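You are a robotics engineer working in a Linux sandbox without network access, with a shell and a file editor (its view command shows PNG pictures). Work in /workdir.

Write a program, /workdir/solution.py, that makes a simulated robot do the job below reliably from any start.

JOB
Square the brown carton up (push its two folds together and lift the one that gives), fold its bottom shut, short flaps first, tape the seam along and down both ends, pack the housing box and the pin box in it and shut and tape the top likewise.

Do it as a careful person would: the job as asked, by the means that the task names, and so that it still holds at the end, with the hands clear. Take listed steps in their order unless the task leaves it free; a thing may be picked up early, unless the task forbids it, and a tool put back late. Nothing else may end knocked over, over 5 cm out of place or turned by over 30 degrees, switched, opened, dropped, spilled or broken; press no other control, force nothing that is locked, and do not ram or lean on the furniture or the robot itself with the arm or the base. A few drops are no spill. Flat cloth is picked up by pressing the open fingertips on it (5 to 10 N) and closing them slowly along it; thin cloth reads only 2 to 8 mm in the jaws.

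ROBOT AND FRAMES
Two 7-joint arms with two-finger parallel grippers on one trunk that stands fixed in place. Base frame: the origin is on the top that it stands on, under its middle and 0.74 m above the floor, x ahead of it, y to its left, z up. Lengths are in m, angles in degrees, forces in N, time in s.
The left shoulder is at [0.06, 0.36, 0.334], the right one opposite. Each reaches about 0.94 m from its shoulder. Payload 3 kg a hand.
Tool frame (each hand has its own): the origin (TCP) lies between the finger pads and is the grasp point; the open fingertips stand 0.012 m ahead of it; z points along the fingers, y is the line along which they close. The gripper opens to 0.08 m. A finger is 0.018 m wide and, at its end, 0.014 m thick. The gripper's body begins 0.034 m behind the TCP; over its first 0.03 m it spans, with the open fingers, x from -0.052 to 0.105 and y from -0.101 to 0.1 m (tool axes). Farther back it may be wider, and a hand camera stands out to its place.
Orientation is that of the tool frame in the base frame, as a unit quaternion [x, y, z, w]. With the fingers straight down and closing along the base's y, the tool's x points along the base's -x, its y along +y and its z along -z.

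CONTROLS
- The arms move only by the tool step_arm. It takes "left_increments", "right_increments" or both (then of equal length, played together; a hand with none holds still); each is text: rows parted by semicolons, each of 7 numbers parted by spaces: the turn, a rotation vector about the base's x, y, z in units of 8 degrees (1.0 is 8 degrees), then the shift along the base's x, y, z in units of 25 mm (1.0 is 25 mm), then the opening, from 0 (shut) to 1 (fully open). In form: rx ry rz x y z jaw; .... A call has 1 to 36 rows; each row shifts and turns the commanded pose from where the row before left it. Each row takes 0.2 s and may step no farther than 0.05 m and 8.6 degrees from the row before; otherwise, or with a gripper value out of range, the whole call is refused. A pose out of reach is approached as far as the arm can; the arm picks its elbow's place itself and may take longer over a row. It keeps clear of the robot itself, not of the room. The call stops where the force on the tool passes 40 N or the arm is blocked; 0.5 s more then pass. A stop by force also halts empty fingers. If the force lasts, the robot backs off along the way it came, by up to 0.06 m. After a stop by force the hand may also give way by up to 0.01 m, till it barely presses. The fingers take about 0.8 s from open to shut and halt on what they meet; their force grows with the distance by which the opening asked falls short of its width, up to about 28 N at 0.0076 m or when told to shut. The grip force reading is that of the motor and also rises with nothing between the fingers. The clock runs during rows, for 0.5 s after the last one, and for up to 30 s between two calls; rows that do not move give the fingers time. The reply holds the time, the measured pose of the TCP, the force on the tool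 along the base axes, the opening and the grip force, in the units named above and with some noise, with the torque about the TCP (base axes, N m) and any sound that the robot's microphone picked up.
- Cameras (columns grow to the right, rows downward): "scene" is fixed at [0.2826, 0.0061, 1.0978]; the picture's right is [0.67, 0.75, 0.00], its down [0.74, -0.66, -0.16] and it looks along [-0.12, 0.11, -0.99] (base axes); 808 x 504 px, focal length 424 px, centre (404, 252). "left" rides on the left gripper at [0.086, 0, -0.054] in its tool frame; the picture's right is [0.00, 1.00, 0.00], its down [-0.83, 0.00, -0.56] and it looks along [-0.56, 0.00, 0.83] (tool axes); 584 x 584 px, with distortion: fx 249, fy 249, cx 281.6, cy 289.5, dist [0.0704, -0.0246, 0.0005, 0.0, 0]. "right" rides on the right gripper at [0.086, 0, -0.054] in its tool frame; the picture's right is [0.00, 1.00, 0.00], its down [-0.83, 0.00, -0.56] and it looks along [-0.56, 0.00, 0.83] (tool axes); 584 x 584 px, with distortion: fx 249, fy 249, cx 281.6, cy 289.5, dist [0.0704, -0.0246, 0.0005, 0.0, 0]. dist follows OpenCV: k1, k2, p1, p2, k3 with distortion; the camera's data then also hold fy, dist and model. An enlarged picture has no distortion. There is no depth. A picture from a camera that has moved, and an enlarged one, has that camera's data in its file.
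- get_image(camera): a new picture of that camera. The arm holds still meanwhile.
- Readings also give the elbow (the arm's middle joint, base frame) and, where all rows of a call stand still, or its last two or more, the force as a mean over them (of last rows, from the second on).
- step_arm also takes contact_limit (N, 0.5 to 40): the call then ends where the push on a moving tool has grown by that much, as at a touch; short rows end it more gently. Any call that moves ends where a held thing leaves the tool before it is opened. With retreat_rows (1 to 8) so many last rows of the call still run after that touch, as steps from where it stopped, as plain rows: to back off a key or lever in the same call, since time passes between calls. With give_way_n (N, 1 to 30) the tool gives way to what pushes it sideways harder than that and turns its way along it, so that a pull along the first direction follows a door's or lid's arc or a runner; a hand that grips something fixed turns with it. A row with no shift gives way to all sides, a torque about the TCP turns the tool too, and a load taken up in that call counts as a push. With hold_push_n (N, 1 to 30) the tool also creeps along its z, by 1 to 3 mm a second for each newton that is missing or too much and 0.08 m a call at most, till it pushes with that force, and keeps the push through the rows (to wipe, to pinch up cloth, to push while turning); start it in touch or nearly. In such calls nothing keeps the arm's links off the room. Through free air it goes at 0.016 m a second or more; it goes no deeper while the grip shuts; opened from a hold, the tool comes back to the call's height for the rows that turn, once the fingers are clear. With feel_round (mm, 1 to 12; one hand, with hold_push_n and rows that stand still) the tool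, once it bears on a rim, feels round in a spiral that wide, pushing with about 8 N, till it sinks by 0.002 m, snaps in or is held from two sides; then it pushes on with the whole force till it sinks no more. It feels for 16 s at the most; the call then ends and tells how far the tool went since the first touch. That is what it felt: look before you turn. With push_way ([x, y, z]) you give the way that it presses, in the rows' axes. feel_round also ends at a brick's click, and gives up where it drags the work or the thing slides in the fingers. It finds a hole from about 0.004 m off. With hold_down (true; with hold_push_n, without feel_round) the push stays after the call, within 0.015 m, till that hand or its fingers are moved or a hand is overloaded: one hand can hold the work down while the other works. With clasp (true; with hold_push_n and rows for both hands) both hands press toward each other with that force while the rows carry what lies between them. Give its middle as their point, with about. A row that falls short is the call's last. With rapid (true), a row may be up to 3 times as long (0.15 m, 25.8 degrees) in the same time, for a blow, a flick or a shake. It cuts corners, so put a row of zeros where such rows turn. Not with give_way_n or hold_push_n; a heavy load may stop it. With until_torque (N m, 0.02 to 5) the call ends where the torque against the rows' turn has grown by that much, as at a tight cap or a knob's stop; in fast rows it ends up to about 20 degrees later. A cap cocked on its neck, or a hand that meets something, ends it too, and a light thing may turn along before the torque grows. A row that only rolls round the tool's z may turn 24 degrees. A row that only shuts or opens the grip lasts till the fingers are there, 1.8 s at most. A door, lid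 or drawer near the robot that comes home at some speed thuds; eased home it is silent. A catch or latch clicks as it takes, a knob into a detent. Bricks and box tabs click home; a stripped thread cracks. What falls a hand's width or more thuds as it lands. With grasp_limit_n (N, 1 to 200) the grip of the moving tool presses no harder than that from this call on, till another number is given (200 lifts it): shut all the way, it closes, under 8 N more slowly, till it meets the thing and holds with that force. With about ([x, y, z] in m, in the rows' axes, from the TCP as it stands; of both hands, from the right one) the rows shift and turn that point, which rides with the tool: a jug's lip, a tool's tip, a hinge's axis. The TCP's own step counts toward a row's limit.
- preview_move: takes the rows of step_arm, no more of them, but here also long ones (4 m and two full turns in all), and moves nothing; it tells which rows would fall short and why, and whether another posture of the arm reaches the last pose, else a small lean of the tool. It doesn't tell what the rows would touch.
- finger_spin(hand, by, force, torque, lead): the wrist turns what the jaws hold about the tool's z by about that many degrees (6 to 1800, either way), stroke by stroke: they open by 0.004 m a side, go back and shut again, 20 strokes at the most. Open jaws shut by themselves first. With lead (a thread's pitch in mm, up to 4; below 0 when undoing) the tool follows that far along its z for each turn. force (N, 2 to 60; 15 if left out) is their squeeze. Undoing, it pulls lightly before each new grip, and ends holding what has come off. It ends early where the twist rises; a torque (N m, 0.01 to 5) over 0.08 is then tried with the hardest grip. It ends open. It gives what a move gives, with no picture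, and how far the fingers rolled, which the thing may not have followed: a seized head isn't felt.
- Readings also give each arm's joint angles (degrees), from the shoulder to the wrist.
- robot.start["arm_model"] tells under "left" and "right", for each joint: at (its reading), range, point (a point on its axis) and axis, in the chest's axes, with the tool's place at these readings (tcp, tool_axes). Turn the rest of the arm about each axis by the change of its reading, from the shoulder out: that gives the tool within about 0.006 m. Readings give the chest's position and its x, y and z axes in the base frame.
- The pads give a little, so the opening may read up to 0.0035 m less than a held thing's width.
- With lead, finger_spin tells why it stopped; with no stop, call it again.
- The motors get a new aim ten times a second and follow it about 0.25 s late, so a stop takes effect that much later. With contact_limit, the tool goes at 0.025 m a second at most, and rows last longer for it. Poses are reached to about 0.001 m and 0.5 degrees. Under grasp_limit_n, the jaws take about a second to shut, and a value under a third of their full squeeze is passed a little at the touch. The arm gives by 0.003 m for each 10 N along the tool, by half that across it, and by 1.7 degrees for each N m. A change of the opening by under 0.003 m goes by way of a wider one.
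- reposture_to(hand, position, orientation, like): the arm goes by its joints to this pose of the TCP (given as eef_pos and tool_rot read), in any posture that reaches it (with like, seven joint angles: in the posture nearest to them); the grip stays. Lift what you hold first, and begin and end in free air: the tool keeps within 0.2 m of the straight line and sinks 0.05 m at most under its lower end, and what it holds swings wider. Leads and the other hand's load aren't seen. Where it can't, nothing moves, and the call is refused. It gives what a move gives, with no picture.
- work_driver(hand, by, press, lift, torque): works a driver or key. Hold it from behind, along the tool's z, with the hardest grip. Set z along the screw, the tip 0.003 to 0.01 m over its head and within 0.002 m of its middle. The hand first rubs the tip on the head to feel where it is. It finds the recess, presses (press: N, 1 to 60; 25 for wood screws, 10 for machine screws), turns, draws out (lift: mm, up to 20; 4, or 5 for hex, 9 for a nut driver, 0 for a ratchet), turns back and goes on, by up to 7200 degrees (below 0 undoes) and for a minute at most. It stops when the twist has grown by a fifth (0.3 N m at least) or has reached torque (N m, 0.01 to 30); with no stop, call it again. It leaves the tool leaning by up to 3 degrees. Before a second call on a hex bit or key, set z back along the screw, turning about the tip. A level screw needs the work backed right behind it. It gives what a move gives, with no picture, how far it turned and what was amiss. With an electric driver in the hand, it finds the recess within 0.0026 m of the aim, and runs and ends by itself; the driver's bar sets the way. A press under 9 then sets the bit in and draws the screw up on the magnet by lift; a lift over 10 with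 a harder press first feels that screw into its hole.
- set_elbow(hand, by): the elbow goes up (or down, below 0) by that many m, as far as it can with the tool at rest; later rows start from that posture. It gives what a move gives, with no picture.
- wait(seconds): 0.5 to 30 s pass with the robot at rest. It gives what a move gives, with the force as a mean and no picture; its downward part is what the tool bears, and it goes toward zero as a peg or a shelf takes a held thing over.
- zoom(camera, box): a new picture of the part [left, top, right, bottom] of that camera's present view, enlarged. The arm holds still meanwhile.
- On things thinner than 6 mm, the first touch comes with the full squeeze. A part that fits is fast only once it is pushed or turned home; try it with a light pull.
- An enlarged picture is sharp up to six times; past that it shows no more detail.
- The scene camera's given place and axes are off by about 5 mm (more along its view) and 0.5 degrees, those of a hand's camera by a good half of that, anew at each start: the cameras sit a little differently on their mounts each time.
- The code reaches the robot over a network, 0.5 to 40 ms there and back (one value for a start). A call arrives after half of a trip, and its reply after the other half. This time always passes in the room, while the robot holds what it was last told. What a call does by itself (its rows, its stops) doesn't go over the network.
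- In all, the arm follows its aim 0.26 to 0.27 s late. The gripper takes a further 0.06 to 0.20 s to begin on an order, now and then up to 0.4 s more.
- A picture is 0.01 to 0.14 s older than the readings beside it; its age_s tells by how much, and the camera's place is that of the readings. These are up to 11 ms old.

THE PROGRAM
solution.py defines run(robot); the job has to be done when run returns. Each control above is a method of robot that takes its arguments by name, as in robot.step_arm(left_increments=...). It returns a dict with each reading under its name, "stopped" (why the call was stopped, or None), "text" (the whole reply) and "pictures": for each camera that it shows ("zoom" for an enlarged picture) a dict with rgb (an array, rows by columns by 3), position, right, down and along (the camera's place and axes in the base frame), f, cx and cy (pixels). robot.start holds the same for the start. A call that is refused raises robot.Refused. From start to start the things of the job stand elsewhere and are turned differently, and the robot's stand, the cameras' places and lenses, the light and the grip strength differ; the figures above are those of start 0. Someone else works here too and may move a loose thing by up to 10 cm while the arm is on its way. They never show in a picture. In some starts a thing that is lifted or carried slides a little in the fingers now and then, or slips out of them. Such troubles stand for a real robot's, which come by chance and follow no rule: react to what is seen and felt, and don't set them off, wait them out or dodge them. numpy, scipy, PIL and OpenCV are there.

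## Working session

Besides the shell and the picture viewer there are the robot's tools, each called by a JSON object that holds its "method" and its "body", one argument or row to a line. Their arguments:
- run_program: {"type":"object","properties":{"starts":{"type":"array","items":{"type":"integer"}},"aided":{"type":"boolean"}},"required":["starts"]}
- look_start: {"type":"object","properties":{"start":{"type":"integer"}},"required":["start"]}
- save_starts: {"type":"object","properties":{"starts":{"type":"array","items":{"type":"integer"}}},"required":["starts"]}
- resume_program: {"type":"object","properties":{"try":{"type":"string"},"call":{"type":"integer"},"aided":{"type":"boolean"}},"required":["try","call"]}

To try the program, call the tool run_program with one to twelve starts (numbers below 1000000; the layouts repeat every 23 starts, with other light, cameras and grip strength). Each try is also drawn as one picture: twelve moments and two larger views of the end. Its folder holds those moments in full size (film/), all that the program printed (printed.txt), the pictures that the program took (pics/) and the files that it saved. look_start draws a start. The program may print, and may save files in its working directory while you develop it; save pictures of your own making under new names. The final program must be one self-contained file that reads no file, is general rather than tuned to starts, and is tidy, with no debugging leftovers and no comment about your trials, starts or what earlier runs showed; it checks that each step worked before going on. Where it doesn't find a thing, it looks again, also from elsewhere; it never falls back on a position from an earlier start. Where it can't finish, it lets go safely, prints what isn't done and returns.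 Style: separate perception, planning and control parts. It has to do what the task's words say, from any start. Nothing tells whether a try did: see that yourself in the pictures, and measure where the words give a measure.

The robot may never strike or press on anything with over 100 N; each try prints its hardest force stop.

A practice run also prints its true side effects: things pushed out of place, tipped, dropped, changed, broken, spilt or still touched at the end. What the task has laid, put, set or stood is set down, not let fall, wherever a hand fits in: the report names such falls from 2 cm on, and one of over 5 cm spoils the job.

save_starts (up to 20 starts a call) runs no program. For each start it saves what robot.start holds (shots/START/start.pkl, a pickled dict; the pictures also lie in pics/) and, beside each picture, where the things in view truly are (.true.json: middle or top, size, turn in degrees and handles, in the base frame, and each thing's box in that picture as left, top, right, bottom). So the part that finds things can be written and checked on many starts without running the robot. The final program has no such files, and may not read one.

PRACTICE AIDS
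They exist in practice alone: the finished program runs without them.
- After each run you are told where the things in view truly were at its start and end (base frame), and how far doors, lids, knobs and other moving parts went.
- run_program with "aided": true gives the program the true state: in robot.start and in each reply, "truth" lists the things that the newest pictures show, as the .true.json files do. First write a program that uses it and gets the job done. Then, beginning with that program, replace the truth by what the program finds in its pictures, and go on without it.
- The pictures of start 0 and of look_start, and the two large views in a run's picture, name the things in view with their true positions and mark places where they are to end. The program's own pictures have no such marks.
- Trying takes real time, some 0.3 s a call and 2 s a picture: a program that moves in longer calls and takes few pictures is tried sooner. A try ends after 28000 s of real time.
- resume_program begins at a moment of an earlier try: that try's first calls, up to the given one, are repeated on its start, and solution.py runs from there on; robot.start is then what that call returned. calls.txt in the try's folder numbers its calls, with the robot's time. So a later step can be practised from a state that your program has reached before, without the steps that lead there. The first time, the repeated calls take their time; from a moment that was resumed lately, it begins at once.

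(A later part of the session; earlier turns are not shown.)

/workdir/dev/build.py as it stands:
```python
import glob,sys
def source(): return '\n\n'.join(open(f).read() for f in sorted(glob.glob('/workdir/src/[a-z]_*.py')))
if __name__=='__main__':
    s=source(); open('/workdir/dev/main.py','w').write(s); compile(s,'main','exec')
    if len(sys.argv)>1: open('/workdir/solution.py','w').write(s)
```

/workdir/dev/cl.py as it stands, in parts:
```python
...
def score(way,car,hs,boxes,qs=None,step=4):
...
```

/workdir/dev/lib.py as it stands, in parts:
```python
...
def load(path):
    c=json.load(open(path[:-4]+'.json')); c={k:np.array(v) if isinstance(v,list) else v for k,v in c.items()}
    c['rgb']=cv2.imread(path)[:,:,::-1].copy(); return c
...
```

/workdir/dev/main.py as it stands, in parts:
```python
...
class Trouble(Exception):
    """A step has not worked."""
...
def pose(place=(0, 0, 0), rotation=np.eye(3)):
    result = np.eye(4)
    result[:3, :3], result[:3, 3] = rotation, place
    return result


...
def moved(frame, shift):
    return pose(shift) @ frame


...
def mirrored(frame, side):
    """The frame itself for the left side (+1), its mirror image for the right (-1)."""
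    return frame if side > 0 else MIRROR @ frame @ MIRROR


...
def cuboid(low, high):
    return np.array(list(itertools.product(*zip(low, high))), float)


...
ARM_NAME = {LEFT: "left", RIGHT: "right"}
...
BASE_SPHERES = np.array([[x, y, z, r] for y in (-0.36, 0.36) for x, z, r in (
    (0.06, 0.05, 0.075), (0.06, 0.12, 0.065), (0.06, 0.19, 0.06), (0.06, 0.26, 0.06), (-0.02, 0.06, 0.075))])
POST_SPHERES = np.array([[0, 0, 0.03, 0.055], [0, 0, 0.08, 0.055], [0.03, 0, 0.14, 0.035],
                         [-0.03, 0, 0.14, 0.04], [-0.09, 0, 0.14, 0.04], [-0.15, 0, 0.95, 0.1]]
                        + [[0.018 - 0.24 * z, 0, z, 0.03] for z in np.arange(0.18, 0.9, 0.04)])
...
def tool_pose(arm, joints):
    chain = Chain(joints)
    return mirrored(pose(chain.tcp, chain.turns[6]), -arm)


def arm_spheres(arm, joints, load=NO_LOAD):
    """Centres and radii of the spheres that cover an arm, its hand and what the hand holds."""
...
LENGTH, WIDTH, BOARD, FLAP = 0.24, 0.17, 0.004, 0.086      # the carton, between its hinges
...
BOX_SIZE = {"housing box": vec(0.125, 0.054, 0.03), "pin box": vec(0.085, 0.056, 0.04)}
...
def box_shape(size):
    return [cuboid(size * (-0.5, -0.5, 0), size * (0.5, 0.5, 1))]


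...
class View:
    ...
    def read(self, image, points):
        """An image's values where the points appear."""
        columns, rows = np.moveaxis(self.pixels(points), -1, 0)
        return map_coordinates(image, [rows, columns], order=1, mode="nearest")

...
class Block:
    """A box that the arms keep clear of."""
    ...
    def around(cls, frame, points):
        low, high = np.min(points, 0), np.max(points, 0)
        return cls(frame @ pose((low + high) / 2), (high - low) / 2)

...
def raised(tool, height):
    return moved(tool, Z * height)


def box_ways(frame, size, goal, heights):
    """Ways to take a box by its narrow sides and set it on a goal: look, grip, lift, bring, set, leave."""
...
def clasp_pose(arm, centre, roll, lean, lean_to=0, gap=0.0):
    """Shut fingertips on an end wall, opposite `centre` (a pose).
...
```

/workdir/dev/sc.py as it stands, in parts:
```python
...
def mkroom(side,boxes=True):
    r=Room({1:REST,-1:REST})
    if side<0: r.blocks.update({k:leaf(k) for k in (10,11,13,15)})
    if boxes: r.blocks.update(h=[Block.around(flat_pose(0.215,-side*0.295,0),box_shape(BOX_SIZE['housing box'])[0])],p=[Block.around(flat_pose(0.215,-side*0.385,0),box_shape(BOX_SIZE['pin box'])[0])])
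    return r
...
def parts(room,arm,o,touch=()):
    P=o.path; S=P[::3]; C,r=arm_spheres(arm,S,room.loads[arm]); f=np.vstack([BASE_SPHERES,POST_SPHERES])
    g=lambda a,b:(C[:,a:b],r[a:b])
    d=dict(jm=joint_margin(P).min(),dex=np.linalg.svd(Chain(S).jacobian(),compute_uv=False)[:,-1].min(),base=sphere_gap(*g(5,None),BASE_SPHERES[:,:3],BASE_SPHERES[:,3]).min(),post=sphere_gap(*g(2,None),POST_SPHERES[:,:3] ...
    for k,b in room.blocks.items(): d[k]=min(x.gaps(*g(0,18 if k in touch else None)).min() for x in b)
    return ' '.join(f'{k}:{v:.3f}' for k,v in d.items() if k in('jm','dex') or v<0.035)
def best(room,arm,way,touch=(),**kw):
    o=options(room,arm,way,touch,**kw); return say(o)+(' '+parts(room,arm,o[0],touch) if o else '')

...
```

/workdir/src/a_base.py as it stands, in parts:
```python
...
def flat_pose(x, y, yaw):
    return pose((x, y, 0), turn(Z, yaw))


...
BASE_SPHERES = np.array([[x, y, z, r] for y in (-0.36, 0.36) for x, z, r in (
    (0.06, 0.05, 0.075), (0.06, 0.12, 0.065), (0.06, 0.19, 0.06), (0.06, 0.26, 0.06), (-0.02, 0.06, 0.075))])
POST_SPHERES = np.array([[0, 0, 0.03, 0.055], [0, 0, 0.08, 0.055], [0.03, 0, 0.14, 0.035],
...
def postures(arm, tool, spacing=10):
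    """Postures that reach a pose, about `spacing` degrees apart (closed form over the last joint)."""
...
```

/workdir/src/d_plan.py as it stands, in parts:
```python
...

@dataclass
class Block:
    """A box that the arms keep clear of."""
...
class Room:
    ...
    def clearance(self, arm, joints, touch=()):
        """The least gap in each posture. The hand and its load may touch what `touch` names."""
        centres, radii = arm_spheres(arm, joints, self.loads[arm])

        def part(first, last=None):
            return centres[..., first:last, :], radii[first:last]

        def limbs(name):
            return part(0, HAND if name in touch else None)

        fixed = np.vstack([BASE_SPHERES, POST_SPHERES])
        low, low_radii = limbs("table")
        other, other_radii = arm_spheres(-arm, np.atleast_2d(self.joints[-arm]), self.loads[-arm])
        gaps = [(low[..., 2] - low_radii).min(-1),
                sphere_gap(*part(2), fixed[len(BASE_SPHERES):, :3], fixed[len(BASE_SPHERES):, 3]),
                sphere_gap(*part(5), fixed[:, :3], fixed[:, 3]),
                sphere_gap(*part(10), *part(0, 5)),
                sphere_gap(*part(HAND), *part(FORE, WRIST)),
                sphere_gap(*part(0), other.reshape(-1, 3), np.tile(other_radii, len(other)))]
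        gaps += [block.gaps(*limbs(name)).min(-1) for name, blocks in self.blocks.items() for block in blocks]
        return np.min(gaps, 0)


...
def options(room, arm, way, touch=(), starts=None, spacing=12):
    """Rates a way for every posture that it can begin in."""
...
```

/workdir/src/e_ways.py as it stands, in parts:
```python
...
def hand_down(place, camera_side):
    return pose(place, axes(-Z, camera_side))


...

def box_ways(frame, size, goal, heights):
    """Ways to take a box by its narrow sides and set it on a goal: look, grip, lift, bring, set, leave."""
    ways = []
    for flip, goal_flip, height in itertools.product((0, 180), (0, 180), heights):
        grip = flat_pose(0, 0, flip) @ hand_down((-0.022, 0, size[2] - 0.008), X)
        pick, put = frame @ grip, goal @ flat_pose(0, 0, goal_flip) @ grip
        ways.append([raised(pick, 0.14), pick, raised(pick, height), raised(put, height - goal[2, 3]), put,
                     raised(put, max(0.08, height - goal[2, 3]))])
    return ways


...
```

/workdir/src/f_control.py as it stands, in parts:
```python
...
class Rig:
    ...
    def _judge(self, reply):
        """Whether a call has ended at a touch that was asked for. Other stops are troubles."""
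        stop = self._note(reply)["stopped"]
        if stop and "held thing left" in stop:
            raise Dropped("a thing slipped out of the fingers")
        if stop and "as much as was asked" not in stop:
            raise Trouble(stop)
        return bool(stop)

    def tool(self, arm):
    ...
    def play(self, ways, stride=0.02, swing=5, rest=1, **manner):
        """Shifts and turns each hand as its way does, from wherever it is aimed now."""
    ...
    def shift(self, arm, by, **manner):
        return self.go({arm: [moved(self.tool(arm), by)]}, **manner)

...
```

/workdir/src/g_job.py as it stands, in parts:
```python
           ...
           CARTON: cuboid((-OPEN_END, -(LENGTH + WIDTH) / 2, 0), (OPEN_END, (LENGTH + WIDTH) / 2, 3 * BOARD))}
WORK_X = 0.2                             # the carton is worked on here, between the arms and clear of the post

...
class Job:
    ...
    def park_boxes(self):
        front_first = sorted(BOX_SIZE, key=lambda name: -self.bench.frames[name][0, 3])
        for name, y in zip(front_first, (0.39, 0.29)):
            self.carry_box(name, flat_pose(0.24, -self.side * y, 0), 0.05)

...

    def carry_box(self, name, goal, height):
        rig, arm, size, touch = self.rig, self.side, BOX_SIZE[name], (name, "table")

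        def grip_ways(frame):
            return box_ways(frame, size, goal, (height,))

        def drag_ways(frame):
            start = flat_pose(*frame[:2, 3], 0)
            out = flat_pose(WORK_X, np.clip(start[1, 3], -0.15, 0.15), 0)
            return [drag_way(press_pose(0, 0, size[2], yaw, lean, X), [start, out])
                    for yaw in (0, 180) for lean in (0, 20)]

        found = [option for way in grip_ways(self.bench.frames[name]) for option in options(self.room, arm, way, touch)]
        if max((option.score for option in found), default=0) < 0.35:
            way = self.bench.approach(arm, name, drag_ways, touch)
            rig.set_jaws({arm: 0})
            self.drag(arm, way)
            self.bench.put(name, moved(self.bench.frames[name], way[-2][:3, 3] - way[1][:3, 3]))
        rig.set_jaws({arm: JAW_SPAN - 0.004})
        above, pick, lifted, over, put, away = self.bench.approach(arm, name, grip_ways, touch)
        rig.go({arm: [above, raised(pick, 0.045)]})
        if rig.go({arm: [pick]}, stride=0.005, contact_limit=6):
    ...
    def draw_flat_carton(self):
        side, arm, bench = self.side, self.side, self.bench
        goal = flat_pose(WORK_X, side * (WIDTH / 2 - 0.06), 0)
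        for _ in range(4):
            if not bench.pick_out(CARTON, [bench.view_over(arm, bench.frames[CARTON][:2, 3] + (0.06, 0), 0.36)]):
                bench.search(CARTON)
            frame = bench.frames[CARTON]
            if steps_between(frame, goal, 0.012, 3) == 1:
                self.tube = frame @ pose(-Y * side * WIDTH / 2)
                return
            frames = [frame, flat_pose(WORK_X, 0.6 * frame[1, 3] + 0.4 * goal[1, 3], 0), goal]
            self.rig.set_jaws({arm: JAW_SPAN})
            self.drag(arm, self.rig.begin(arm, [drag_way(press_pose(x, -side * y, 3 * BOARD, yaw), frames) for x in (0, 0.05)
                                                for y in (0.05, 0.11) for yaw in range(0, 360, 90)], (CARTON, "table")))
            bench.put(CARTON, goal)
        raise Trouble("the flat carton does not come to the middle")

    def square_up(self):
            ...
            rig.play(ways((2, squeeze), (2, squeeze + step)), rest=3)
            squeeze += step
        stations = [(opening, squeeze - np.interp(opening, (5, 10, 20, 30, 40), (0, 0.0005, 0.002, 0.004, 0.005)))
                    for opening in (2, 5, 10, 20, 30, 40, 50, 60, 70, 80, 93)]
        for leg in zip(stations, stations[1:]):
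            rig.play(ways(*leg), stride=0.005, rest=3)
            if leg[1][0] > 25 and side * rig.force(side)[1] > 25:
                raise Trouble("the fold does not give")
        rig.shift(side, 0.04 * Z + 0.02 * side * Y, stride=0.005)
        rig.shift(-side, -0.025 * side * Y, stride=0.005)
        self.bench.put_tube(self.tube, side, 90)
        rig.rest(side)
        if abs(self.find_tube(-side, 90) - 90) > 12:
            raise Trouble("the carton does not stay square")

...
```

{"method": "run_program", "body": {
  "starts": [0]
}}

```text
start 0: the program ran to its end; ended at 923 s after 341 calls; force stops 0; side effects: none; picture: runs/048_start0/film.png
truly, at the start (base frame, m): housing box middle [0.196, -0.172, 0.015], turned -57.0 degrees; brown carton inside top [0.16, 0.165, 0.089], turned 90.0 degrees; pin box middle [0.043, -0.122, 0.02], turned -80.0 degrees; brown carton back bottom flap middle [0.209, 0.335, 0.012], turned to 0.0 degrees (shut 90.0, open 0.0)
truly, at the end (base frame, m): housing box middle [0.196, -0.172, 0.015], turned -57.0 degrees; pin box middle [0.043, -0.122, 0.02], turned -80.0 degrees; brown carton left bottom flap middle [0.205, 0.13, 0.009], turned to 0.0 degrees (shut 90.0, open 0.0); brown carton front bottom flap middle [0.209, 0.165, 0.002], turned to 0.0 degrees (shut 90.0, open 0.0); brown carton left wall middle [0.115, 0.13, 0.009], turned to 2.0 degrees (shut 90.0, open 0.0); brown carton left top flap middle [0.025, 0.13, 0.009], turned to 0.0 degrees (shut 90.0, open 0.0); brown carton front top flap middle [0.021, 0.165, 0.002], turned to 0.0 degrees (shut 90.0, open 0.0); brown carton back bottom flap middle [0.209, 0.335, 0.012], turned to 0.0 degrees (shut 90.0, open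 0.0); brown carton back wall middle [0.115, 0.335, 0.012], turned to 178.0 degrees (shut 90.0, open 0.0); brown carton back top flap middle [0.021, 0.335, 0.012], turned to 0.0 degrees (shut 90.0, open 0.0)
truly, parts that move: brown carton back bottom flap turns from 90 (shut) to 0 (open) degrees: 0 at the start, 0 to 0 on the way, 0 at the end; brown carton left bottom flap turns from 90 (shut) to 0 (open) degrees: 0 at the start, 0 to 0 on the way, 0 at the end; brown carton front bottom flap turns from 90 (shut) to 0 (open) degrees: 0 at the start, 0 to 0 on the way, 0 at the end; brown carton left wall turns from 90 (shut) to 0 (open) degrees: 2 at the start, 2 to 2 on the way, 2 at the end; brown carton left top flap turns from 90 (shut) to 0 (open) degrees: 0 at the start, 0 to 0 on the way, 0 at the end; brown carton front top flap turns from 90 (shut) to 0 (open) degrees: 0 at the start, 0 to 0 on the way, 0 at the end; brown carton back wall turns from 90 (shut) to 0 (open) degrees: 178 at the start, 178 to 178 on the way, 178 at the end; brown carton back top flap turns from 90 (shut) to 0 (open) degrees: 0 at the start, 0 to 0 on the way, 0 at the end
["left hand out of reach, approached as far as the arm can: row 35 (row 35: the arm would meet the robot's body; short by 0.007 m and 0.0 degrees)"]
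['left hand out of reach, approached as far as the arm can: row 17 (row 17: the arm would meet the other arm; short by 0.004 m and 0.0 degrees)']
no way
```

```bash
cd /workdir/dev; cat > p4.py <<'E'
from sc import *
import pickle,re
for kind,J,t in sorted(pickle.load(open('../runs/048_start0/probe.pkl','rb')),key=lambda r:r[0]):
    C,r=arm_spheres(1,J[1]); O,ro=arm_spheres(-1,J[-1]); out=''
    for n,S,rs,lo in (('base',BASE_SPHERES[:,:3],BASE_SPHERES[:,3],5),('post',POST_SPHERES[:,:3],POST_SPHERES[:,3],2),('oth',O,ro,0),('self',C[:5],r[:5],10)):
        g=np.linalg.norm(C[lo:,None]-S,axis=-1)-r[lo:,None]-rs; i,j=np.unravel_index(g.argmin(),g.shape)
        if g.min()<0.05: out+=f' {n} {g.min()*1e3:.0f}({i+lo},{j})'
    why=re.sub(r'.*?(would meet|stopped|joint)',r'\1',' '.join(t))[:34]
    print(kind[:3],tool_pose(1,J[1])[:3,3].round(2),why,'|',out)
E
python3 p4.py
```

```text
oth [ 0.14 -0.31  0.2 ] would meet the robot's body; short |  base 16(28,3) oth 19(22,0)
oth [ 0.25 -0.25  0.07] would meet the other arm; short by |  base 44(23,1) oth 12(12,0)
oth [ 0.22 -0.32  0.12] would meet the other arm; short by |  base 9(18,2) oth 25(12,0)
oth [ 0.18 -0.27  0.3 ] would meet the other arm; short by |  oth 6(25,0)
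oth [ 0.13 -0.27  0.12] would meet the other arm; short by |  base 1(23,2)
oth [ 0.24 -0.25  0.2 ] would meet the other arm; short by |  oth 30(12,0)
oth [ 0.15 -0.21  0.2 ] would meet the other arm; short by |  base 14(23,3) post 41(9,14) oth 4(23,0)
oth [ 0.13 -0.25  0.3 ] would meet the other arm; short by |  oth 9(26,0)
oth [ 0.23 -0.35  0.07] would meet the robot's body; short |  base 29(18,1) oth 17(12,0)
oth [ 0.22 -0.29  0.07] would meet the robot's body; short |  base 50(18,1) oth 28(12,0)
oth [ 0.17 -0.17  0.2 ] would meet the other arm; short by |  oth 27(18,0)
oth [ 0.21 -0.24  0.3 ] would meet the other arm; short by |  oth 14(18,0)
oth [ 0.24 -0.34  0.07] would meet the robot's body; short |  base 39(22,0)
oth [ 0.21 -0.29  0.07] would meet the other arm; short by |  base 39(25,1) oth 11(12,0)
oth [ 0.26 -0.29  0.07] would meet the robot's body; short |  base 40(23,1)
oth [ 0.23 -0.33  0.2 ] would meet the other arm; short by |  base 7(18,3) oth 22(12,0)
oth [ 0.15 -0.21  0.3 ] would meet the other arm; short by |  oth 13(25,0)
oth [ 0.23 -0.28  0.3 ] would meet the other arm; short by |  oth 3(18,0)
oth [ 0.18 -0.16  0.07] would meet the robot's body; short |  base 45(23,0)
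oth [ 0.18 -0.19  0.07] would meet the robot's body; short |  base 40(18,1) oth 41(12,0)
oth [ 0.19 -0.28  0.2 ] would meet the other arm; short by |  base -15(23,3) oth 4(23,0)
oth [ 0.17 -0.27  0.3 ] would meet the other arm; short by |  oth 16(26,0)
oth [ 0.17 -0.27  0.2 ] would meet the other arm; short by |  base 21(25,3) oth -0(16,0)
oth [ 0.21 -0.25  0.07] would meet the robot's body; short |  base 40(22,1) oth 48(14,0)
oth [ 0.19 -0.23  0.2 ] would meet the other arm; short by |  oth 34(12,0)
oth [ 0.25 -0.33  0.2 ] would meet the other arm; short by |  base 40(23,3) oth 17(12,0)
oth [ 0.18 -0.23  0.07] would meet the other arm; short by |  base 39(22,1) oth 22(12,0)
oth [ 0.27 -0.34  0.07] would meet the robot's body; short |  base 43(23,1)
oth [ 0.15 -0.32  0.3 ] would meet the other arm; short by |  base 38(27,3) oth 4(26,0)
oth [ 0.21 -0.34  0.12] would meet the other arm; short by |  base 32(18,2) oth 9(12,0)
oth [ 0.21 -0.34  0.3 ] would meet the other arm; short by |  post 31(5,14) oth 6(22,0)
oth [ 0.16 -0.31  0.3 ] would meet the other arm; short by |  oth 11(26,0)
oth [ 0.19 -0.25  0.12] would meet the other arm; short by |  base 11(22,2) oth 30(15,0)
own [0.15 0.5  0.3 ] joint 2, 4 at its end (1 is at the |  self 21(25,1)
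own [0.28 0.44 0.07] would meet the robot's body; short |  base 30(23,5) post 15(5,11)
own [0.14 0.24 0.07] would meet the robot's body; short |  base 47(26,5) post 37(10,9) self 38(13,0)
own [0.16 0.52 0.07] would meet the robot's body; short |  base 35(23,6)
pos [0.05 0.05 0.07] would meet the robot's body; short |  post -38(25,2)
pos [0.1  0.05 0.3 ] would meet the robot's body; short |  post 12(18,9)
pos [ 0.07 -0.04  0.07] would meet the robot's body; short |  post -27(19,2)
pos [ 0.06 -0.02  0.07] would meet the robot's body; short |  post -45(25,2)
pos [ 0.06 -0.03  0.07] would meet the robot's body; short |  post -39(25,2)
pos [ 0.07 -0.01  0.12] would meet the robot's body; short |  post -29(28,2)
```

```bash
cd /workdir/dev; cat > p5.py <<'E'
from sc import *
import pickle
from scipy.optimize import minimize
D=[(k,J,' '.join(t)) for k,J,t in pickle.load(open('../runs/048_start0/probe.pkl','rb')) if k!='post']
S=[arm_spheres(1,J[1]) for k,J,t in D]; body=np.array(["robot's body" in t for k,J,t in D])
def gaps(p):
    B=[Block.around(pose((0.06,y,0)),cuboid((-0.15,-p[1],0),(p[0],p[1],p[2]))) for y in(.36,-.36)]
    return np.array([min(b.gaps(C[5:],r[5:]).min() for b in B) for C,r in S])-p[3]
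def cost(p): g=gaps(p); return (g[body]**2).sum()+(np.minimum(g[~body],0)**2).sum()
rg=np.random.default_rng(0); r=min((minimize(cost,rg.uniform([0,0,0.05,0],[.12,.12,.2,.08]),method='Nelder-Mead') for _ in range(6)),key=lambda r:r.fun)
print(r.x,(gaps(r.x)[body]*1e3).round(),np.sort(gaps(r.x)[~body]*1e3).round()[:8])
g=gaps([0.085,0.09,0.14,0.01]); print((g[body]*1e3).round(),np.sort(g[~body]*1e3).round()[:8])
for (k,J,t),(C,rr) in zip(D,S):
    if "other arm" in t:
        c=C-(0.06,-0.36,0); g=np.hypot(np.hypot(c[:,0],c[:,1]),np.maximum(np.abs(c[:,2]-0.25)-0.09,0))-rr; i=g.argmin(); print(f'{g[i]*1e3:.0f}({i},z{C[i,2]:.2f},a{np.degrees(np.arctan2(c[i,1],c[i,0])):.0f})',end=' ')
E
python3 p5.py
```

```text
[0.045 0.041 0.125 0.051] [ 12.  -6.  12.   1.  -2.  -0.   2.   5.  -2. -11.   1.   6.] [-9. -3. -3. -2.  0.  2.  7. 51.]
[  6.  -7.  10. -11.  -5. -12. -12.  -6. -16. -23.   0.   6.] [-16. -15. -13.  -9.  -7.   4.   8.  50.]
113(12,z0.28,a62) 68(18,z0.19,a17) 75(22,z0.37,a12) 57(23,z0.21,a36) 111(23,z0.26,a20) 74(23,z0.26,a66) 106(26,z0.34,a46) 128(18,z0.27,a72) 120(18,z0.37,a55) 106(25,z0.13,a21) 67(18,z0.27,a6) 120(25,z0.36,a58) 78(18,z0.36,a28) 45(23,z0.26,a46) 120(26,z0.33,a52) 81(25,z0.26,a34) 116(22,z0.27,a27) 100(23,z0.26,a-12) 106(22,z0.14,a26) 77(25,z0.37,a18) 92(18,z0.19,a31) 82(23,z0.36,a-27) 104(26,z0.33,a43) 71(22,z0.19,a45) 
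```

```bash
cd /workdir; python3 - <<'E'
s=open('src/a_base.py').read()
s=s.replace("(0.06, 0.05, 0.075), (0.06, 0.12, 0.065), (0.06, 0.19, 0.06), (0.06, 0.26, 0.06), (-0.02, 0.06, 0.075))])","(0.06, 0.06, 0.105), (0.06, 0.12, 0.098), (0.06, 0.19, 0.066), (0.06, 0.26, 0.066), (-0.02, 0.06, 0.09))])")
open('src/a_base.py','w').write(s)
s=open('src/d_plan.py').read()
s=s.replace("np.tile(other_radii, len(other)))]","np.tile(other_radii, len(other))) - ARM_GAP]")
s=s.replace("@dataclass\nclass Block:","ARM_GAP = 0.022                          # the robot keeps its arms this far apart\n\n\n@dataclass\nclass Block:")
open('src/d_plan.py','w').write(s)
E
cd dev; python3 build.py; python3 p4.py | grep "body" | cut -c1-22,56-; cat > s5.py <<'E'
from sc import *
side=-1
def clasp_way(arm,st): return [clasp_pose(arm,*st[0],gap=0.03)]+[clasp_pose(arm,*s) for s in st]+[clasp_pose(arm,*st[-1],gap=0.03)]
def roll(side):
    a,air,e=pose((0.2,-side*0.06,0.09)),pose((0.235,0,0.19)),pose((0.2,0,0.137)); r=97*side
    return [(a,0,26,0),(raised(a,0.03),0,26,0)]+[(air,p,26,0) for p in np.linspace(0,r,5)]+[(raised(e,0.02),r,26,0),(e,r,26,0)]
def flip(l=27):
    a,air,e=pose((0.2,0,0.117)),pose((0.235,0,0.18)),pose((0.2,0,0.075))
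    return [(a,176,l,9),(raised(a,0.03),176,l,9)]+[(air,p,l,9) for p in np.linspace(176,-18,7)]+[(raised(e,0.03),-18,l,20),(e,-18,l,20)]
if __name__=='__main__':
  r=mkroom(side,False)
  for x,y,yaw in [(0.23,0.25,-30),(0.24,0.27,-20),(0.24,0.29,0),(0.255,0.29,0),(0.24,0.39,0),(0.25,0.39,0),(0.26,0.39,0),(0.245,0.40,10)]:
    for n in ('housing box',):
        g=flat_pose(x,-side*y,-side*yaw); r.blocks['b']=[Block.around(g,box_shape(BOX_SIZE[n])[0])]
        o=sorted([k for w in box_ways(g,BOX_SIZE[n],pose((0.2,0,0.03)),(0.23,)) for k in options(r,side,w,('b','table'))],key=lambda o:-o.score)
        print(x,y,yaw,f'{o[0].score:.2f}',parts(r,side,o[0],('b','table')))
        for st in (roll(side),flip()): print('      ',best(r,-side,clasp_way(-side,st)).split(']')[-1],options(r,-side,clasp_way(-side,st))[0].score.round(2))
E
python3 s5.py
```

```text
oth [ 0.14 -0.31  0.2 ort |  base 10(28,3) oth 19(22,0)
oth [ 0.23 -0.35  0.07ort |  base -4(18,1) oth 17(12,0)
oth [ 0.22 -0.29  0.07ort |  base 17(18,1) oth 28(12,0)
oth [ 0.24 -0.34  0.07ort |  base 7(22,0)
oth [ 0.26 -0.29  0.07ort |  base 7(23,1)
oth [ 0.18 -0.16  0.07ort |  base 12(23,0)
oth [ 0.18 -0.19  0.07ort |  base 7(18,1) oth 41(12,0)
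oth [ 0.21 -0.25  0.07ort |  base 7(22,1) oth 48(14,0)
oth [ 0.27 -0.34  0.07ort |  base 10(23,1)
own [0.28 0.44 0.07] w |  base -1(23,5) post 15(5,11)
own [0.14 0.24 0.07] w |  base 14(26,5) post 37(10,9) self 38(13,0)
own [0.16 0.52 0.07] w |  base 2(23,6)
pos [0.05 0.05 0.07] w |  post -38(25,2)
pos [0.1  0.05 0.3 ] w |  post 12(18,9)
pos [ 0.07 -0.04  0.07ort |  post -27(19,2)
pos [ 0.06 -0.02  0.07ort |  post -45(25,2)
pos [ 0.06 -0.03  0.07ort |  post -39(25,2)
pos [ 0.07 -0.01  0.12ort |  post -29(28,2)
0.23 0.25 -30 0.46 jm:16.691 dex:0.046 base:0.018Traceback (most recent call last):
  File "/workdir/dev/s5.py", line 17, in <module>
    for st in (roll(side),flip()): print('      ',best(r,-side,clasp_way(-side,st)).split(']')[-1],options(r,-side,clasp_way(-side,st))[0].score.round(2))
                                                                                                   ~~~~~~~~~~~~~~~~~~~~~~~~~~~~~~~~~~~~^^^
IndexError: list index out of range
```

```bash
cd /workdir; sed -i 's/(0.06, 0.06, 0.105), (0.06, 0.12, 0.098)/(0.06, 0.05, 0.11), (0.06, 0.12, 0.104)/' src/a_base.py; cd dev; python3 build.py; python3 - <<'E'
from s5 import *
r=mkroom(-1,False)
for side in (1,-1):
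  for st in (roll(side),flip()):
    for arm in (1,-1):
        w=clasp_way(arm,st); o=options(r,arm,w,starts=postures(arm,w[0]))
        print(side,arm,say(o),parts(r,arm,o[0]) if o else '')
        if o:
            C,rr=arm_spheres(arm,o[0].path); low=C[...,2]-rr<0.05; p=C[low]; 
            if len(p): print('     low x',p[:,0].min().round(3),p[:,0].max().round(3),'y',np.abs(p[:,1]).max().round(3),'z',(C[...,2]-rr)[np.abs(C[...,1])>0.24].min().round(3))
E
```

```text
1 1 0.46 n0 [91, 64, -56, 159, 107, 144, -4]->[88, 66, -66, 162, 87, 148, -112] jm:8.910 dex:0.088 base:0.014 htab:0.030
     low x 0.236 0.317 y 0.333 z 0.043
1 -1 -0.50 n0 [-63, 39, 37, 162, 32, 66, 12]->[-76, 42, 59, 169, 38, 58, -78] jm:3.296 dex:0.058 base:-0.015 htab:0.030 13:0.023
     low x 0.236 0.317 y 0.453 z 0.03
1 1 0.50 n8 [71, 40, -58, 162, 80, 118, -186]->[76, 52, -56, 161, 89, 122, 7] jm:8.202 dex:0.052 base:0.016 htab:0.015
     low x 0.226 0.296 y 0.276 z 0.031
1 -1 0.50 n2 [-89, -73, 114, 162, 93, 151, -188]->[-91, -70, 120, 161, 99, 142, 8] jm:8.166 dex:0.086 base:0.016 htab:0.015 13:0.018
     low x 0.226 0.296 y 0.276 z 0.031
-1 1 -0.50 n0 [64, 64, -55, 154, 74, 135, -28]->[83, 57, -65, 162, 84, 139, 83] jm:9.008 dex:0.086 base:-0.015 htab:0.030
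     low x 0.229 0.317 y 0.453 z 0.03
-1 -1 0.52 n2 [91, 64, -56, 159, 107, 144, -4]->[87, 65, -66, 162, 87, 148, 82] jm:8.926 dex:0.088 fold:0.034 htab:0.030 13:0.016
     low x 0.229 0.317 y 0.333 z 0.043
-1 1 0.50 n8 [71, 40, -58, 162, 80, 118, -186]->[76, 52, -56, 161, 89, 122, 7] jm:8.202 dex:0.052 base:0.016 htab:0.015
     low x 0.226 0.296 y 0.276 z 0.031
-1 -1 0.50 n2 [-89, -73, 114, 162, 93, 151, -188]->[-91, -70, 120, 161, 99, 142, 8] jm:8.166 dex:0.086 base:0.016 htab:0.015 13:0.018
     low x 0.226 0.296 y 0.276 z 0.031
```

```bash
cd /workdir/dev; sed -i 's/pose((0.2,-side\*0.06,0.09))/pose((0.2,0,0.09))/' s5.py; python3 s5.py;  python3 - <<'E'
from s5 import *
for side in (1,-1):
  r=mkroom(side,False)
  for y0 in (0.06,0.04):
    for arm,hand in ((-side,stop_pose),(side,lift_pose)):
        t=flat_pose(0.2,-side*y0,0); w=[t@mirrored(hand(*s),side) for s in [(2,-0.015)]+[(o,0) for o in range(2,93,10)]]; w=[raised(w[0],0.05)]+w+[moved(w[-1],side*Y*y0)]
        o=options(r,arm,w,('table',),starts=postures(arm,w[0])); print(side,y0,hand.__name__,say(o),parts(r,arm,o[0]))
E
```

```text
0.23 0.25 -30 0.46 jm:16.691 dex:0.046 base:0.015
        jm:7.625 dex:0.116 base:0.014 htab:0.030 b:0.000 0.0
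1 0.06 stop_pose 0.90 n4 [69, 16, -40, 155, -142, -16, 82]->[65, 20, -33, 153, -133, -15, 77] jm:14.603 dex:0.028
1 0.06 lift_pose 0.77 n12 [-88, 84, 74, 162, -72, 89, 70]->[-35, 82, 98, 146, -61, 116, 35] jm:12.330 dex:0.144 self:0.029 htab:0.027
1 0.04 stop_pose 0.98 n6 [70, 17, -36, 152, -145, -17, 90]->[62, 20, -29, 152, -139, -14, 84] jm:15.692 dex:0.035
1 0.04 lift_pose 0.69 n12 [-91, 76, 75, 163, -69, 85, 66]->[-37, 75, 98, 147, -58, 110, 32] jm:10.973 dex:0.142 self:0.022 htab:0.027
-1 0.06 stop_pose 0.90 n4 [69, 16, -40, 155, -142, -16, 82]->[65, 20, -33, 153, -133, -15, 77] jm:14.603 dex:0.028
-1 0.06 lift_pose 0.77 n12 [-88, 84, 74, 162, -72, 89, 70]->[-35, 82, 98, 146, -61, 116, 35] jm:12.330 dex:0.144 self:0.029 htab:0.027
-1 0.04 stop_pose 0.98 n6 [70, 17, -36, 152, -145, -17, 90]->[62, 20, -29, 152, -139, -14, 84] jm:15.692 dex:0.035
-1 0.04 lift_pose 0.69 n12 [-91, 76, 75, 163, -69, 85, 66]->[-37, 75, 98, 147, -58, 110, 32] jm:10.973 dex:0.142 self:0.022 htab:0.027Traceback (most recent call last):
  File "/workdir/dev/s5.py", line 17, in <module>
    for st in (roll(side),flip()): print('      ',best(r,-side,clasp_way(-side,st)).split(']')[-1],options(r,-side,clasp_way(-side,st))[0].score.round(2))
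                                                                                                   ~~~~~~~~~~~~~~~~~~~~~~~~~~~~~~~~~~~~^^^
IndexError: list index out of range
```

```bash
cd /workdir/dev; cat > s6.py <<'E'
from s5 import *
side=-1
def roll(side,lt=0,l=26):
    a,air,e=pose((0.2,0,0.09)),pose((0.235,0,0.19)),pose((0.2,0,0.137)); r=97*side
    return [(a,0,l,lt),(raised(a,0.03),0,l,lt)]+[(air,p,l,lt) for p in np.linspace(0,r,5)]+[(raised(e,0.02),r,l,lt),(e,r,l,lt)]
def sc(r,arm,w,t=()):
    o=options(r,arm,w,t); return f'{o[0].score:.2f} '+parts(r,arm,o[0],t) if o else 'none'
r=mkroom(side,False)
for lt in (0,8,15): print(lt,[sc(r,a,clasp_way(a,roll(s,lt))) for a in (1,-1) for s in (1,-1)])
for n,c in (('housing box',[(0.225,0.27,-30),(0.225,0.28,-25),(0.24,0.29,-20),(0.24,0.29,0),(0.255,0.3,0)]),('pin box',[(0.24,0.39,0),(0.255,0.39,0),(0.255,0.40,10)])):
  for x,y,yaw in c:
        g=flat_pose(x,-side*y,-side*yaw); r.blocks['b']=[Block.around(g,box_shape(BOX_SIZE[n])[0])]
        o=sorted([k for w in box_ways(g,BOX_SIZE[n],pose((0.2,0,0.03)),(0.23,)) for k in options(r,side,w,('b','table'))],key=lambda o:-o.score)
        print(n,x,y,yaw,f'{o[0].score:.2f}' if o else None,'|',[sc(r,-side,clasp_way(-side,st))[:4] for st in (roll(side),roll(side,10),roll(-side,10),flip())])
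E
python3 s6.py
```

```text
0 ['0.46 jm:8.839 dex:0.087 base:0.014 fold:0.034 htab:0.030', '0.48 jm:8.903 dex:0.088 base:0.014 fold:0.030 htab:0.030', '0.43 jm:7.020 dex:0.125 base:0.014 htab:0.030 13:0.013', '0.43 jm:7.072 dex:0.128 base:0.014 htab:0.030 13:0.013']
8 ['0.43 jm:6.954 dex:0.071 base:0.014', '0.44 jm:7.111 dex:0.079 base:0.016', '0.36 jm:5.767 dex:0.115 base:0.014 13:0.013', '0.36 jm:5.836 dex:0.114 base:0.016 13:0.013']
15 ['0.32 jm:5.151 dex:0.079 base:0.014', '0.33 jm:5.279 dex:0.072 base:0.015', '0.32 jm:5.151 dex:0.079 base:0.014 13:0.014', '0.33 jm:5.279 dex:0.072 base:0.015 13:0.014']
housing box 0.225 0.27 -30 0.07 | ['0.01', '0.22', '0.22', 'none']
housing box 0.225 0.28 -25 -0.09 | ['0.17', '0.30', '0.30', 'none']
housing box 0.24 0.29 -20 0.24 | ['0.43', '0.41', '0.40', '0.40']
housing box 0.24 0.29 0 0.43 | ['0.43', '0.41', '0.40', '0.36']
housing box 0.255 0.3 0 0.73 | ['0.43', '0.41', '0.40', '0.50']
pin box 0.24 0.39 0 -0.20 | ['0.21', '0.41', '0.40', '0.50']
pin box 0.255 0.39 0 0.10 | ['0.16', '0.41', '0.40', '0.50']
pin box 0.255 0.4 10 0.01 | ['0.19', '0.41', '0.40', '0.50']
```

```bash
cd /workdir; python3 - <<'E'
s=open('src/e_ways.py').read()
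a=s.index('def box_ways'); b=s.index('def drag_way')
s=s[:a]+'''def box_ways(frame, size, goal, height, aside=None):
    """Ways to take a box by its long sides and set it on a goal: look, grip, lift, bring, set, leave.

    With `aside`, it is the tool that ends on the goal, that far off it and with its camera across.
    """
    ways, grip = [], hand_down((0.04 - size[0] / 2, 0, size[2] - 0.008), X)
    for flip, goal_flip in itertools.product((0, 180), repeat=2):
        pick = frame @ flat_pose(0, 0, flip) @ grip
        put = goal @ flat_pose(0, 0, goal_flip) @ (hand_down((-aside, 0, grip[2, 3]), X) if aside else grip)
        over = raised(put, height - goal[2, 3])
        ways.append([raised(pick, 0.14), pick, raised(pick, height), over, put, raised(over, 0.03)])
    return ways


'''+s[b:]
open('src/e_ways.py','w').write(s)
s=open('src/f_control.py').read()
s=s.replace('''        return bool(stop)
''','''        if "out of reach" in reply["text"]:
            raise Trouble("an arm fell short of its aim")
        return bool(stop)
''')
open('src/f_control.py','w').write(s)
s=open('src/g_job.py').read()
s=s.replace('''        front_first = sorted(BOX_SIZE, key=lambda name: -self.bench.frames[name][0, 3])
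        for name, y in zip(front_first, (0.39, 0.29)):
            self.carry_box(name, flat_pose(0.24, -self.side * y, 0), 0.05)''','''        for name in sorted(BOX_SIZE, key=lambda name: -self.bench.frames[name][0, 3]):
            self.carry_box(name, flat_pose(0.245, -self.side * ASIDE_Y[name], 0), 0.045)''')
s=s.replace("WORK_X = 0.2  ",'ASIDE_Y = {"housing box": 0.29, "pin box": 0.39}\nWORK_X = 0.2  ')
s=s.replace("def carry_box(self, name, goal, height):","def carry_box(self, name, goal, height, aside=None):").replace("box_ways(frame, size, goal, (height,))","box_ways(frame, size, goal, height, aside)")
s=s.replace("default=0) < 0.35:","default=0) < 0.25:")
s=s.replace("side * (WIDTH / 2 - 0.06), 0)","side * (WIDTH / 2 - 0.05), 0)")
s=s.replace('''        rig.shift(side, 0.04 * Z''','''        to_middle = -Y * self.tube[1, 3]
        rig.play({arm: [np.eye(4), pose(to_middle)] for arm in ARM_NAME}, stride=0.005)
        self.tube = moved(self.tube, to_middle)
        rig.shift(side, 0.04 * Z''')
s=s.replace("26, 0)","26, 8)")
open('src/g_job.py','w').write(s)
E
python3 dev/build.py; cat > solution.py <<'E'
import sys; sys.path.insert(0,'/workdir/dev')
import drive
def run(robot): drive.run(robot)
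E
```

```text
(no output)
```

{"method": "run_program", "body": {
  "starts": [0,15],
  "aided": true
}}

```text
start 0: the program ran to its end; ended at 84 s after 45 calls; force stops 0; side effects: none; picture: runs/049_start0/film.png
truly, at the start (base frame, m): housing box middle [0.196, -0.172, 0.015], turned -57.0 degrees; brown carton inside top [0.16, 0.165, 0.089], turned 90.0 degrees; pin box middle [0.043, -0.122, 0.02], turned -80.0 degrees; brown carton back bottom flap middle [0.209, 0.335, 0.012], turned to 0.0 degrees (shut 90.0, open 0.0)
truly, at the end (base frame, m): brown carton middle [0.115, 0.165, 0.002], turned 90.0 degrees; housing box middle [0.245, -0.29, 0.015], turned -180.0 degrees; brown carton inside top [0.16, 0.165, 0.089], turned 90.0 degrees; pin box middle [0.199, -0.123, 0.02], turned -80.0 degrees; brown carton left bottom flap middle [0.205, 0.13, 0.009], turned to 0.0 degrees (shut 90.0, open 0.0); brown carton left wall middle [0.115, 0.13, 0.009], turned to 2.0 degrees (shut 90.0, open 0.0); brown carton front bottom flap middle [0.209, 0.165, 0.002], turned to 0.0 degrees (shut 90.0, open 0.0); brown carton left top flap middle [0.025, 0.13, 0.009], turned to 0.0 degrees (shut 90.0, open 0.0); brown carton front top flap middle [0.021, 0.165, 0.002], turned to 0.0 degrees (shut 90.0, open 0.0)
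truly, parts that move: brown carton back bottom flap turns from 90 (shut) to 0 (open) degrees: 0 at the start, 0 to 0 on the way, 0 at the end; brown carton left bottom flap turns from 90 (shut) to 0 (open) degrees: 0 at the start, 0 to 0 on the way, 0 at the end; brown carton front bottom flap turns from 90 (shut) to 0 (open) degrees: 0 at the start, 0 to 0 on the way, 0 at the end; brown carton left wall turns from 90 (shut) to 0 (open) degrees: 2 at the start, 2 to 2 on the way, 2 at the end; brown carton left top flap turns from 90 (shut) to 0 (open) degrees: 0 at the start, 0 to 0 on the way, 0 at the end; brown carton front top flap turns from 90 (shut) to 0 (open) degrees: 0 at the start, 0 to 0 on the way, 0 at the end
== 0 look the table over call 0 t 0
== 1 set the boxes aside call 21 t 35
   [27|pic5] find_box [0.198, -0.171, 122.698] a1.00 v1.00 | housingbox:[0.196, -0.172, 0.015],-57.0
   [38|pic6] find_box [0.043, -0.124, 99.496] a1.00 v1.00 | pinbox:[0.043, -0.122, 0.02],-80.0
   [45] plan left NONE best -0.44
FAILED   File "/workdir/dev/main.py", line 1116, in carry_box
    above, pick, lifted, over, put, away = self.bench.approach(arm, name, grip_ways, touch)
                                           ~~~~~~~~~~~~~~~~~~~^^^^^^^^^^^^^^^^^^^^^^^^^^^^^
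  File "/workdir/dev/main.py", line 1042, in approach
    self.rig.begin(arm, ways_for(before), touch)
    ~~~~~~~~~~~~~~^^^^^^^^^^^^^^^^^^^^^^^^^^^^^^
  File "/workdir/dev/main.py", line 955, in begin
    raise Trouble(f"the {ARM_NAME[arm]} arm cannot get at it")
main.Trouble: the left arm cannot get at it

start 15: the program ran to its end; ended at 53 s after 31 calls; force stops 0; side effects: none; picture: runs/049_start15/film.png
truly, at the start (base frame, m): housing box middle [0.043, 0.199, 0.015], turned -159.0 degrees; brown carton inside top [0.124, -0.112, 0.089], turned -80.0 degrees; pin box middle [0.192, 0.217, 0.02], turned -22.0 degrees; leaflet middle [0.49, -0.091, 0.133], turned -76.0 degrees; brown carton back top flap middle [0.289, -0.256, 0.012], turned to 0.0 degrees (shut 90.0, open 0.0); clipboard middle [0.5, 0.38, 0.009], turned -84.0 degrees; red tape gun middle [0.246, -0.492, 0.029], turned 3.0 degrees; brown carton back wall middle [0.196, -0.272, 0.012], turned to 178.0 degrees (shut 90.0, open 0.0); brown carton front top flap middle [0.26, -0.088, 0.002], turned to 0.0 degrees (shut 90.0, open 0.0); brown carton left top flap middle [0.25, -0.054, 0.009], turned to 0.0 degrees (shut 90.0, open 0.0)
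truly, at the end (base frame, m): brown carton middle [0.168, -0.104, 0.002], turned -80.0 degrees; housing box middle [0.043, 0.199, 0.015], turned -159.0 degrees; brown carton inside top [0.124, -0.112, 0.089], turned -80.0 degrees; pin box middle [0.2, 0.152, 0.02], turned -22.0 degrees; brown carton left top flap middle [0.25, -0.054, 0.009], turned to 0.0 degrees (shut 90.0, open 0.0); brown carton left wall middle [0.162, -0.069, 0.009], turned to 2.0 degrees (shut 90.0, open 0.0); brown carton front top flap middle [0.26, -0.088, 0.002], turned to 0.0 degrees (shut 90.0, open 0.0); brown carton left bottom flap middle [0.073, -0.085, 0.009], turned to 0.0 degrees (shut 90.0, open 0.0); brown carton front bottom flap middle [0.075, -0.12, 0.002], turned to 0.0 degrees (shut 90.0, open 0.0); leaflet middle [0.49, -0.091, 0.133], turned -76.0 degrees; clipboard middle [0.5, 0.38, 0.009], turned -84.0 degrees; brown carton back top flap middle [0.289, -0.256, 0.012], turned to 0.0 degrees (shut 90.0, open 0.0); brown carton back wall middle [0.196, -0.272, 0.012], turned to 178.0 degrees (shut 90.0, open 0.0)
truly, parts that move: brown carton back top flap turns from 90 (shut) to 0 (open) degrees: 0 at the start, 0 to 0 on the way, 0 at the end; brown carton back wall turns from 90 (shut) to 0 (open) degrees: 178 at the start, 178 to 178 on the way, 178 at the end; brown carton front top flap turns from 90 (shut) to 0 (open) degrees: 0 at the start, 0 to 0 on the way, 0 at the end; brown carton left top flap turns from 90 (shut) to 0 (open) degrees: 0 at the start, 0 to 0 on the way, 0 at the end; brown carton left wall turns from 90 (shut) to 0 (open) degrees: 2 at the start, 2 to 2 on the way, 2 at the end; brown carton back bottom flap turns from 90 (shut) to 0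 (open) degrees: 0 at the start, 0 to 0 on the way, 0 at the end; brown carton front bottom flap turns from 90 (shut) to 0 (open) degrees: 0 at the start, 0 to 0 on the way, 0 at the end; brown carton left bottom flap turns from 90 (shut) to 0 (open) degrees: 0 at the start, 0 to 0 on the way, 0 at the end
== 0 look the table over call 0 t 0
== 1 set the boxes aside call 20 t 34
   [24|pic5] find_box [0.192, 0.216, 157.624] a0.75 v1.00 | pinbox:[0.192, 0.217, 0.02],-22.0
   [31] plan right NONE best -0.45
FAILED   File "/workdir/dev/main.py", line 1116, in carry_box
    above, pick, lifted, over, put, away = self.bench.approach(arm, name, grip_ways, touch)
                                           ~~~~~~~~~~~~~~~~~~~^^^^^^^^^^^^^^^^^^^^^^^^^^^^^
  File "/workdir/dev/main.py", line 1042, in approach
    self.rig.begin(arm, ways_for(before), touch)
    ~~~~~~~~~~~~~~^^^^^^^^^^^^^^^^^^^^^^^^^^^^^^
  File "/workdir/dev/main.py", line 955, in begin
    raise Trouble(f"the {ARM_NAME[arm]} arm cannot get at it")
main.Trouble: the right arm cannot get at it
```

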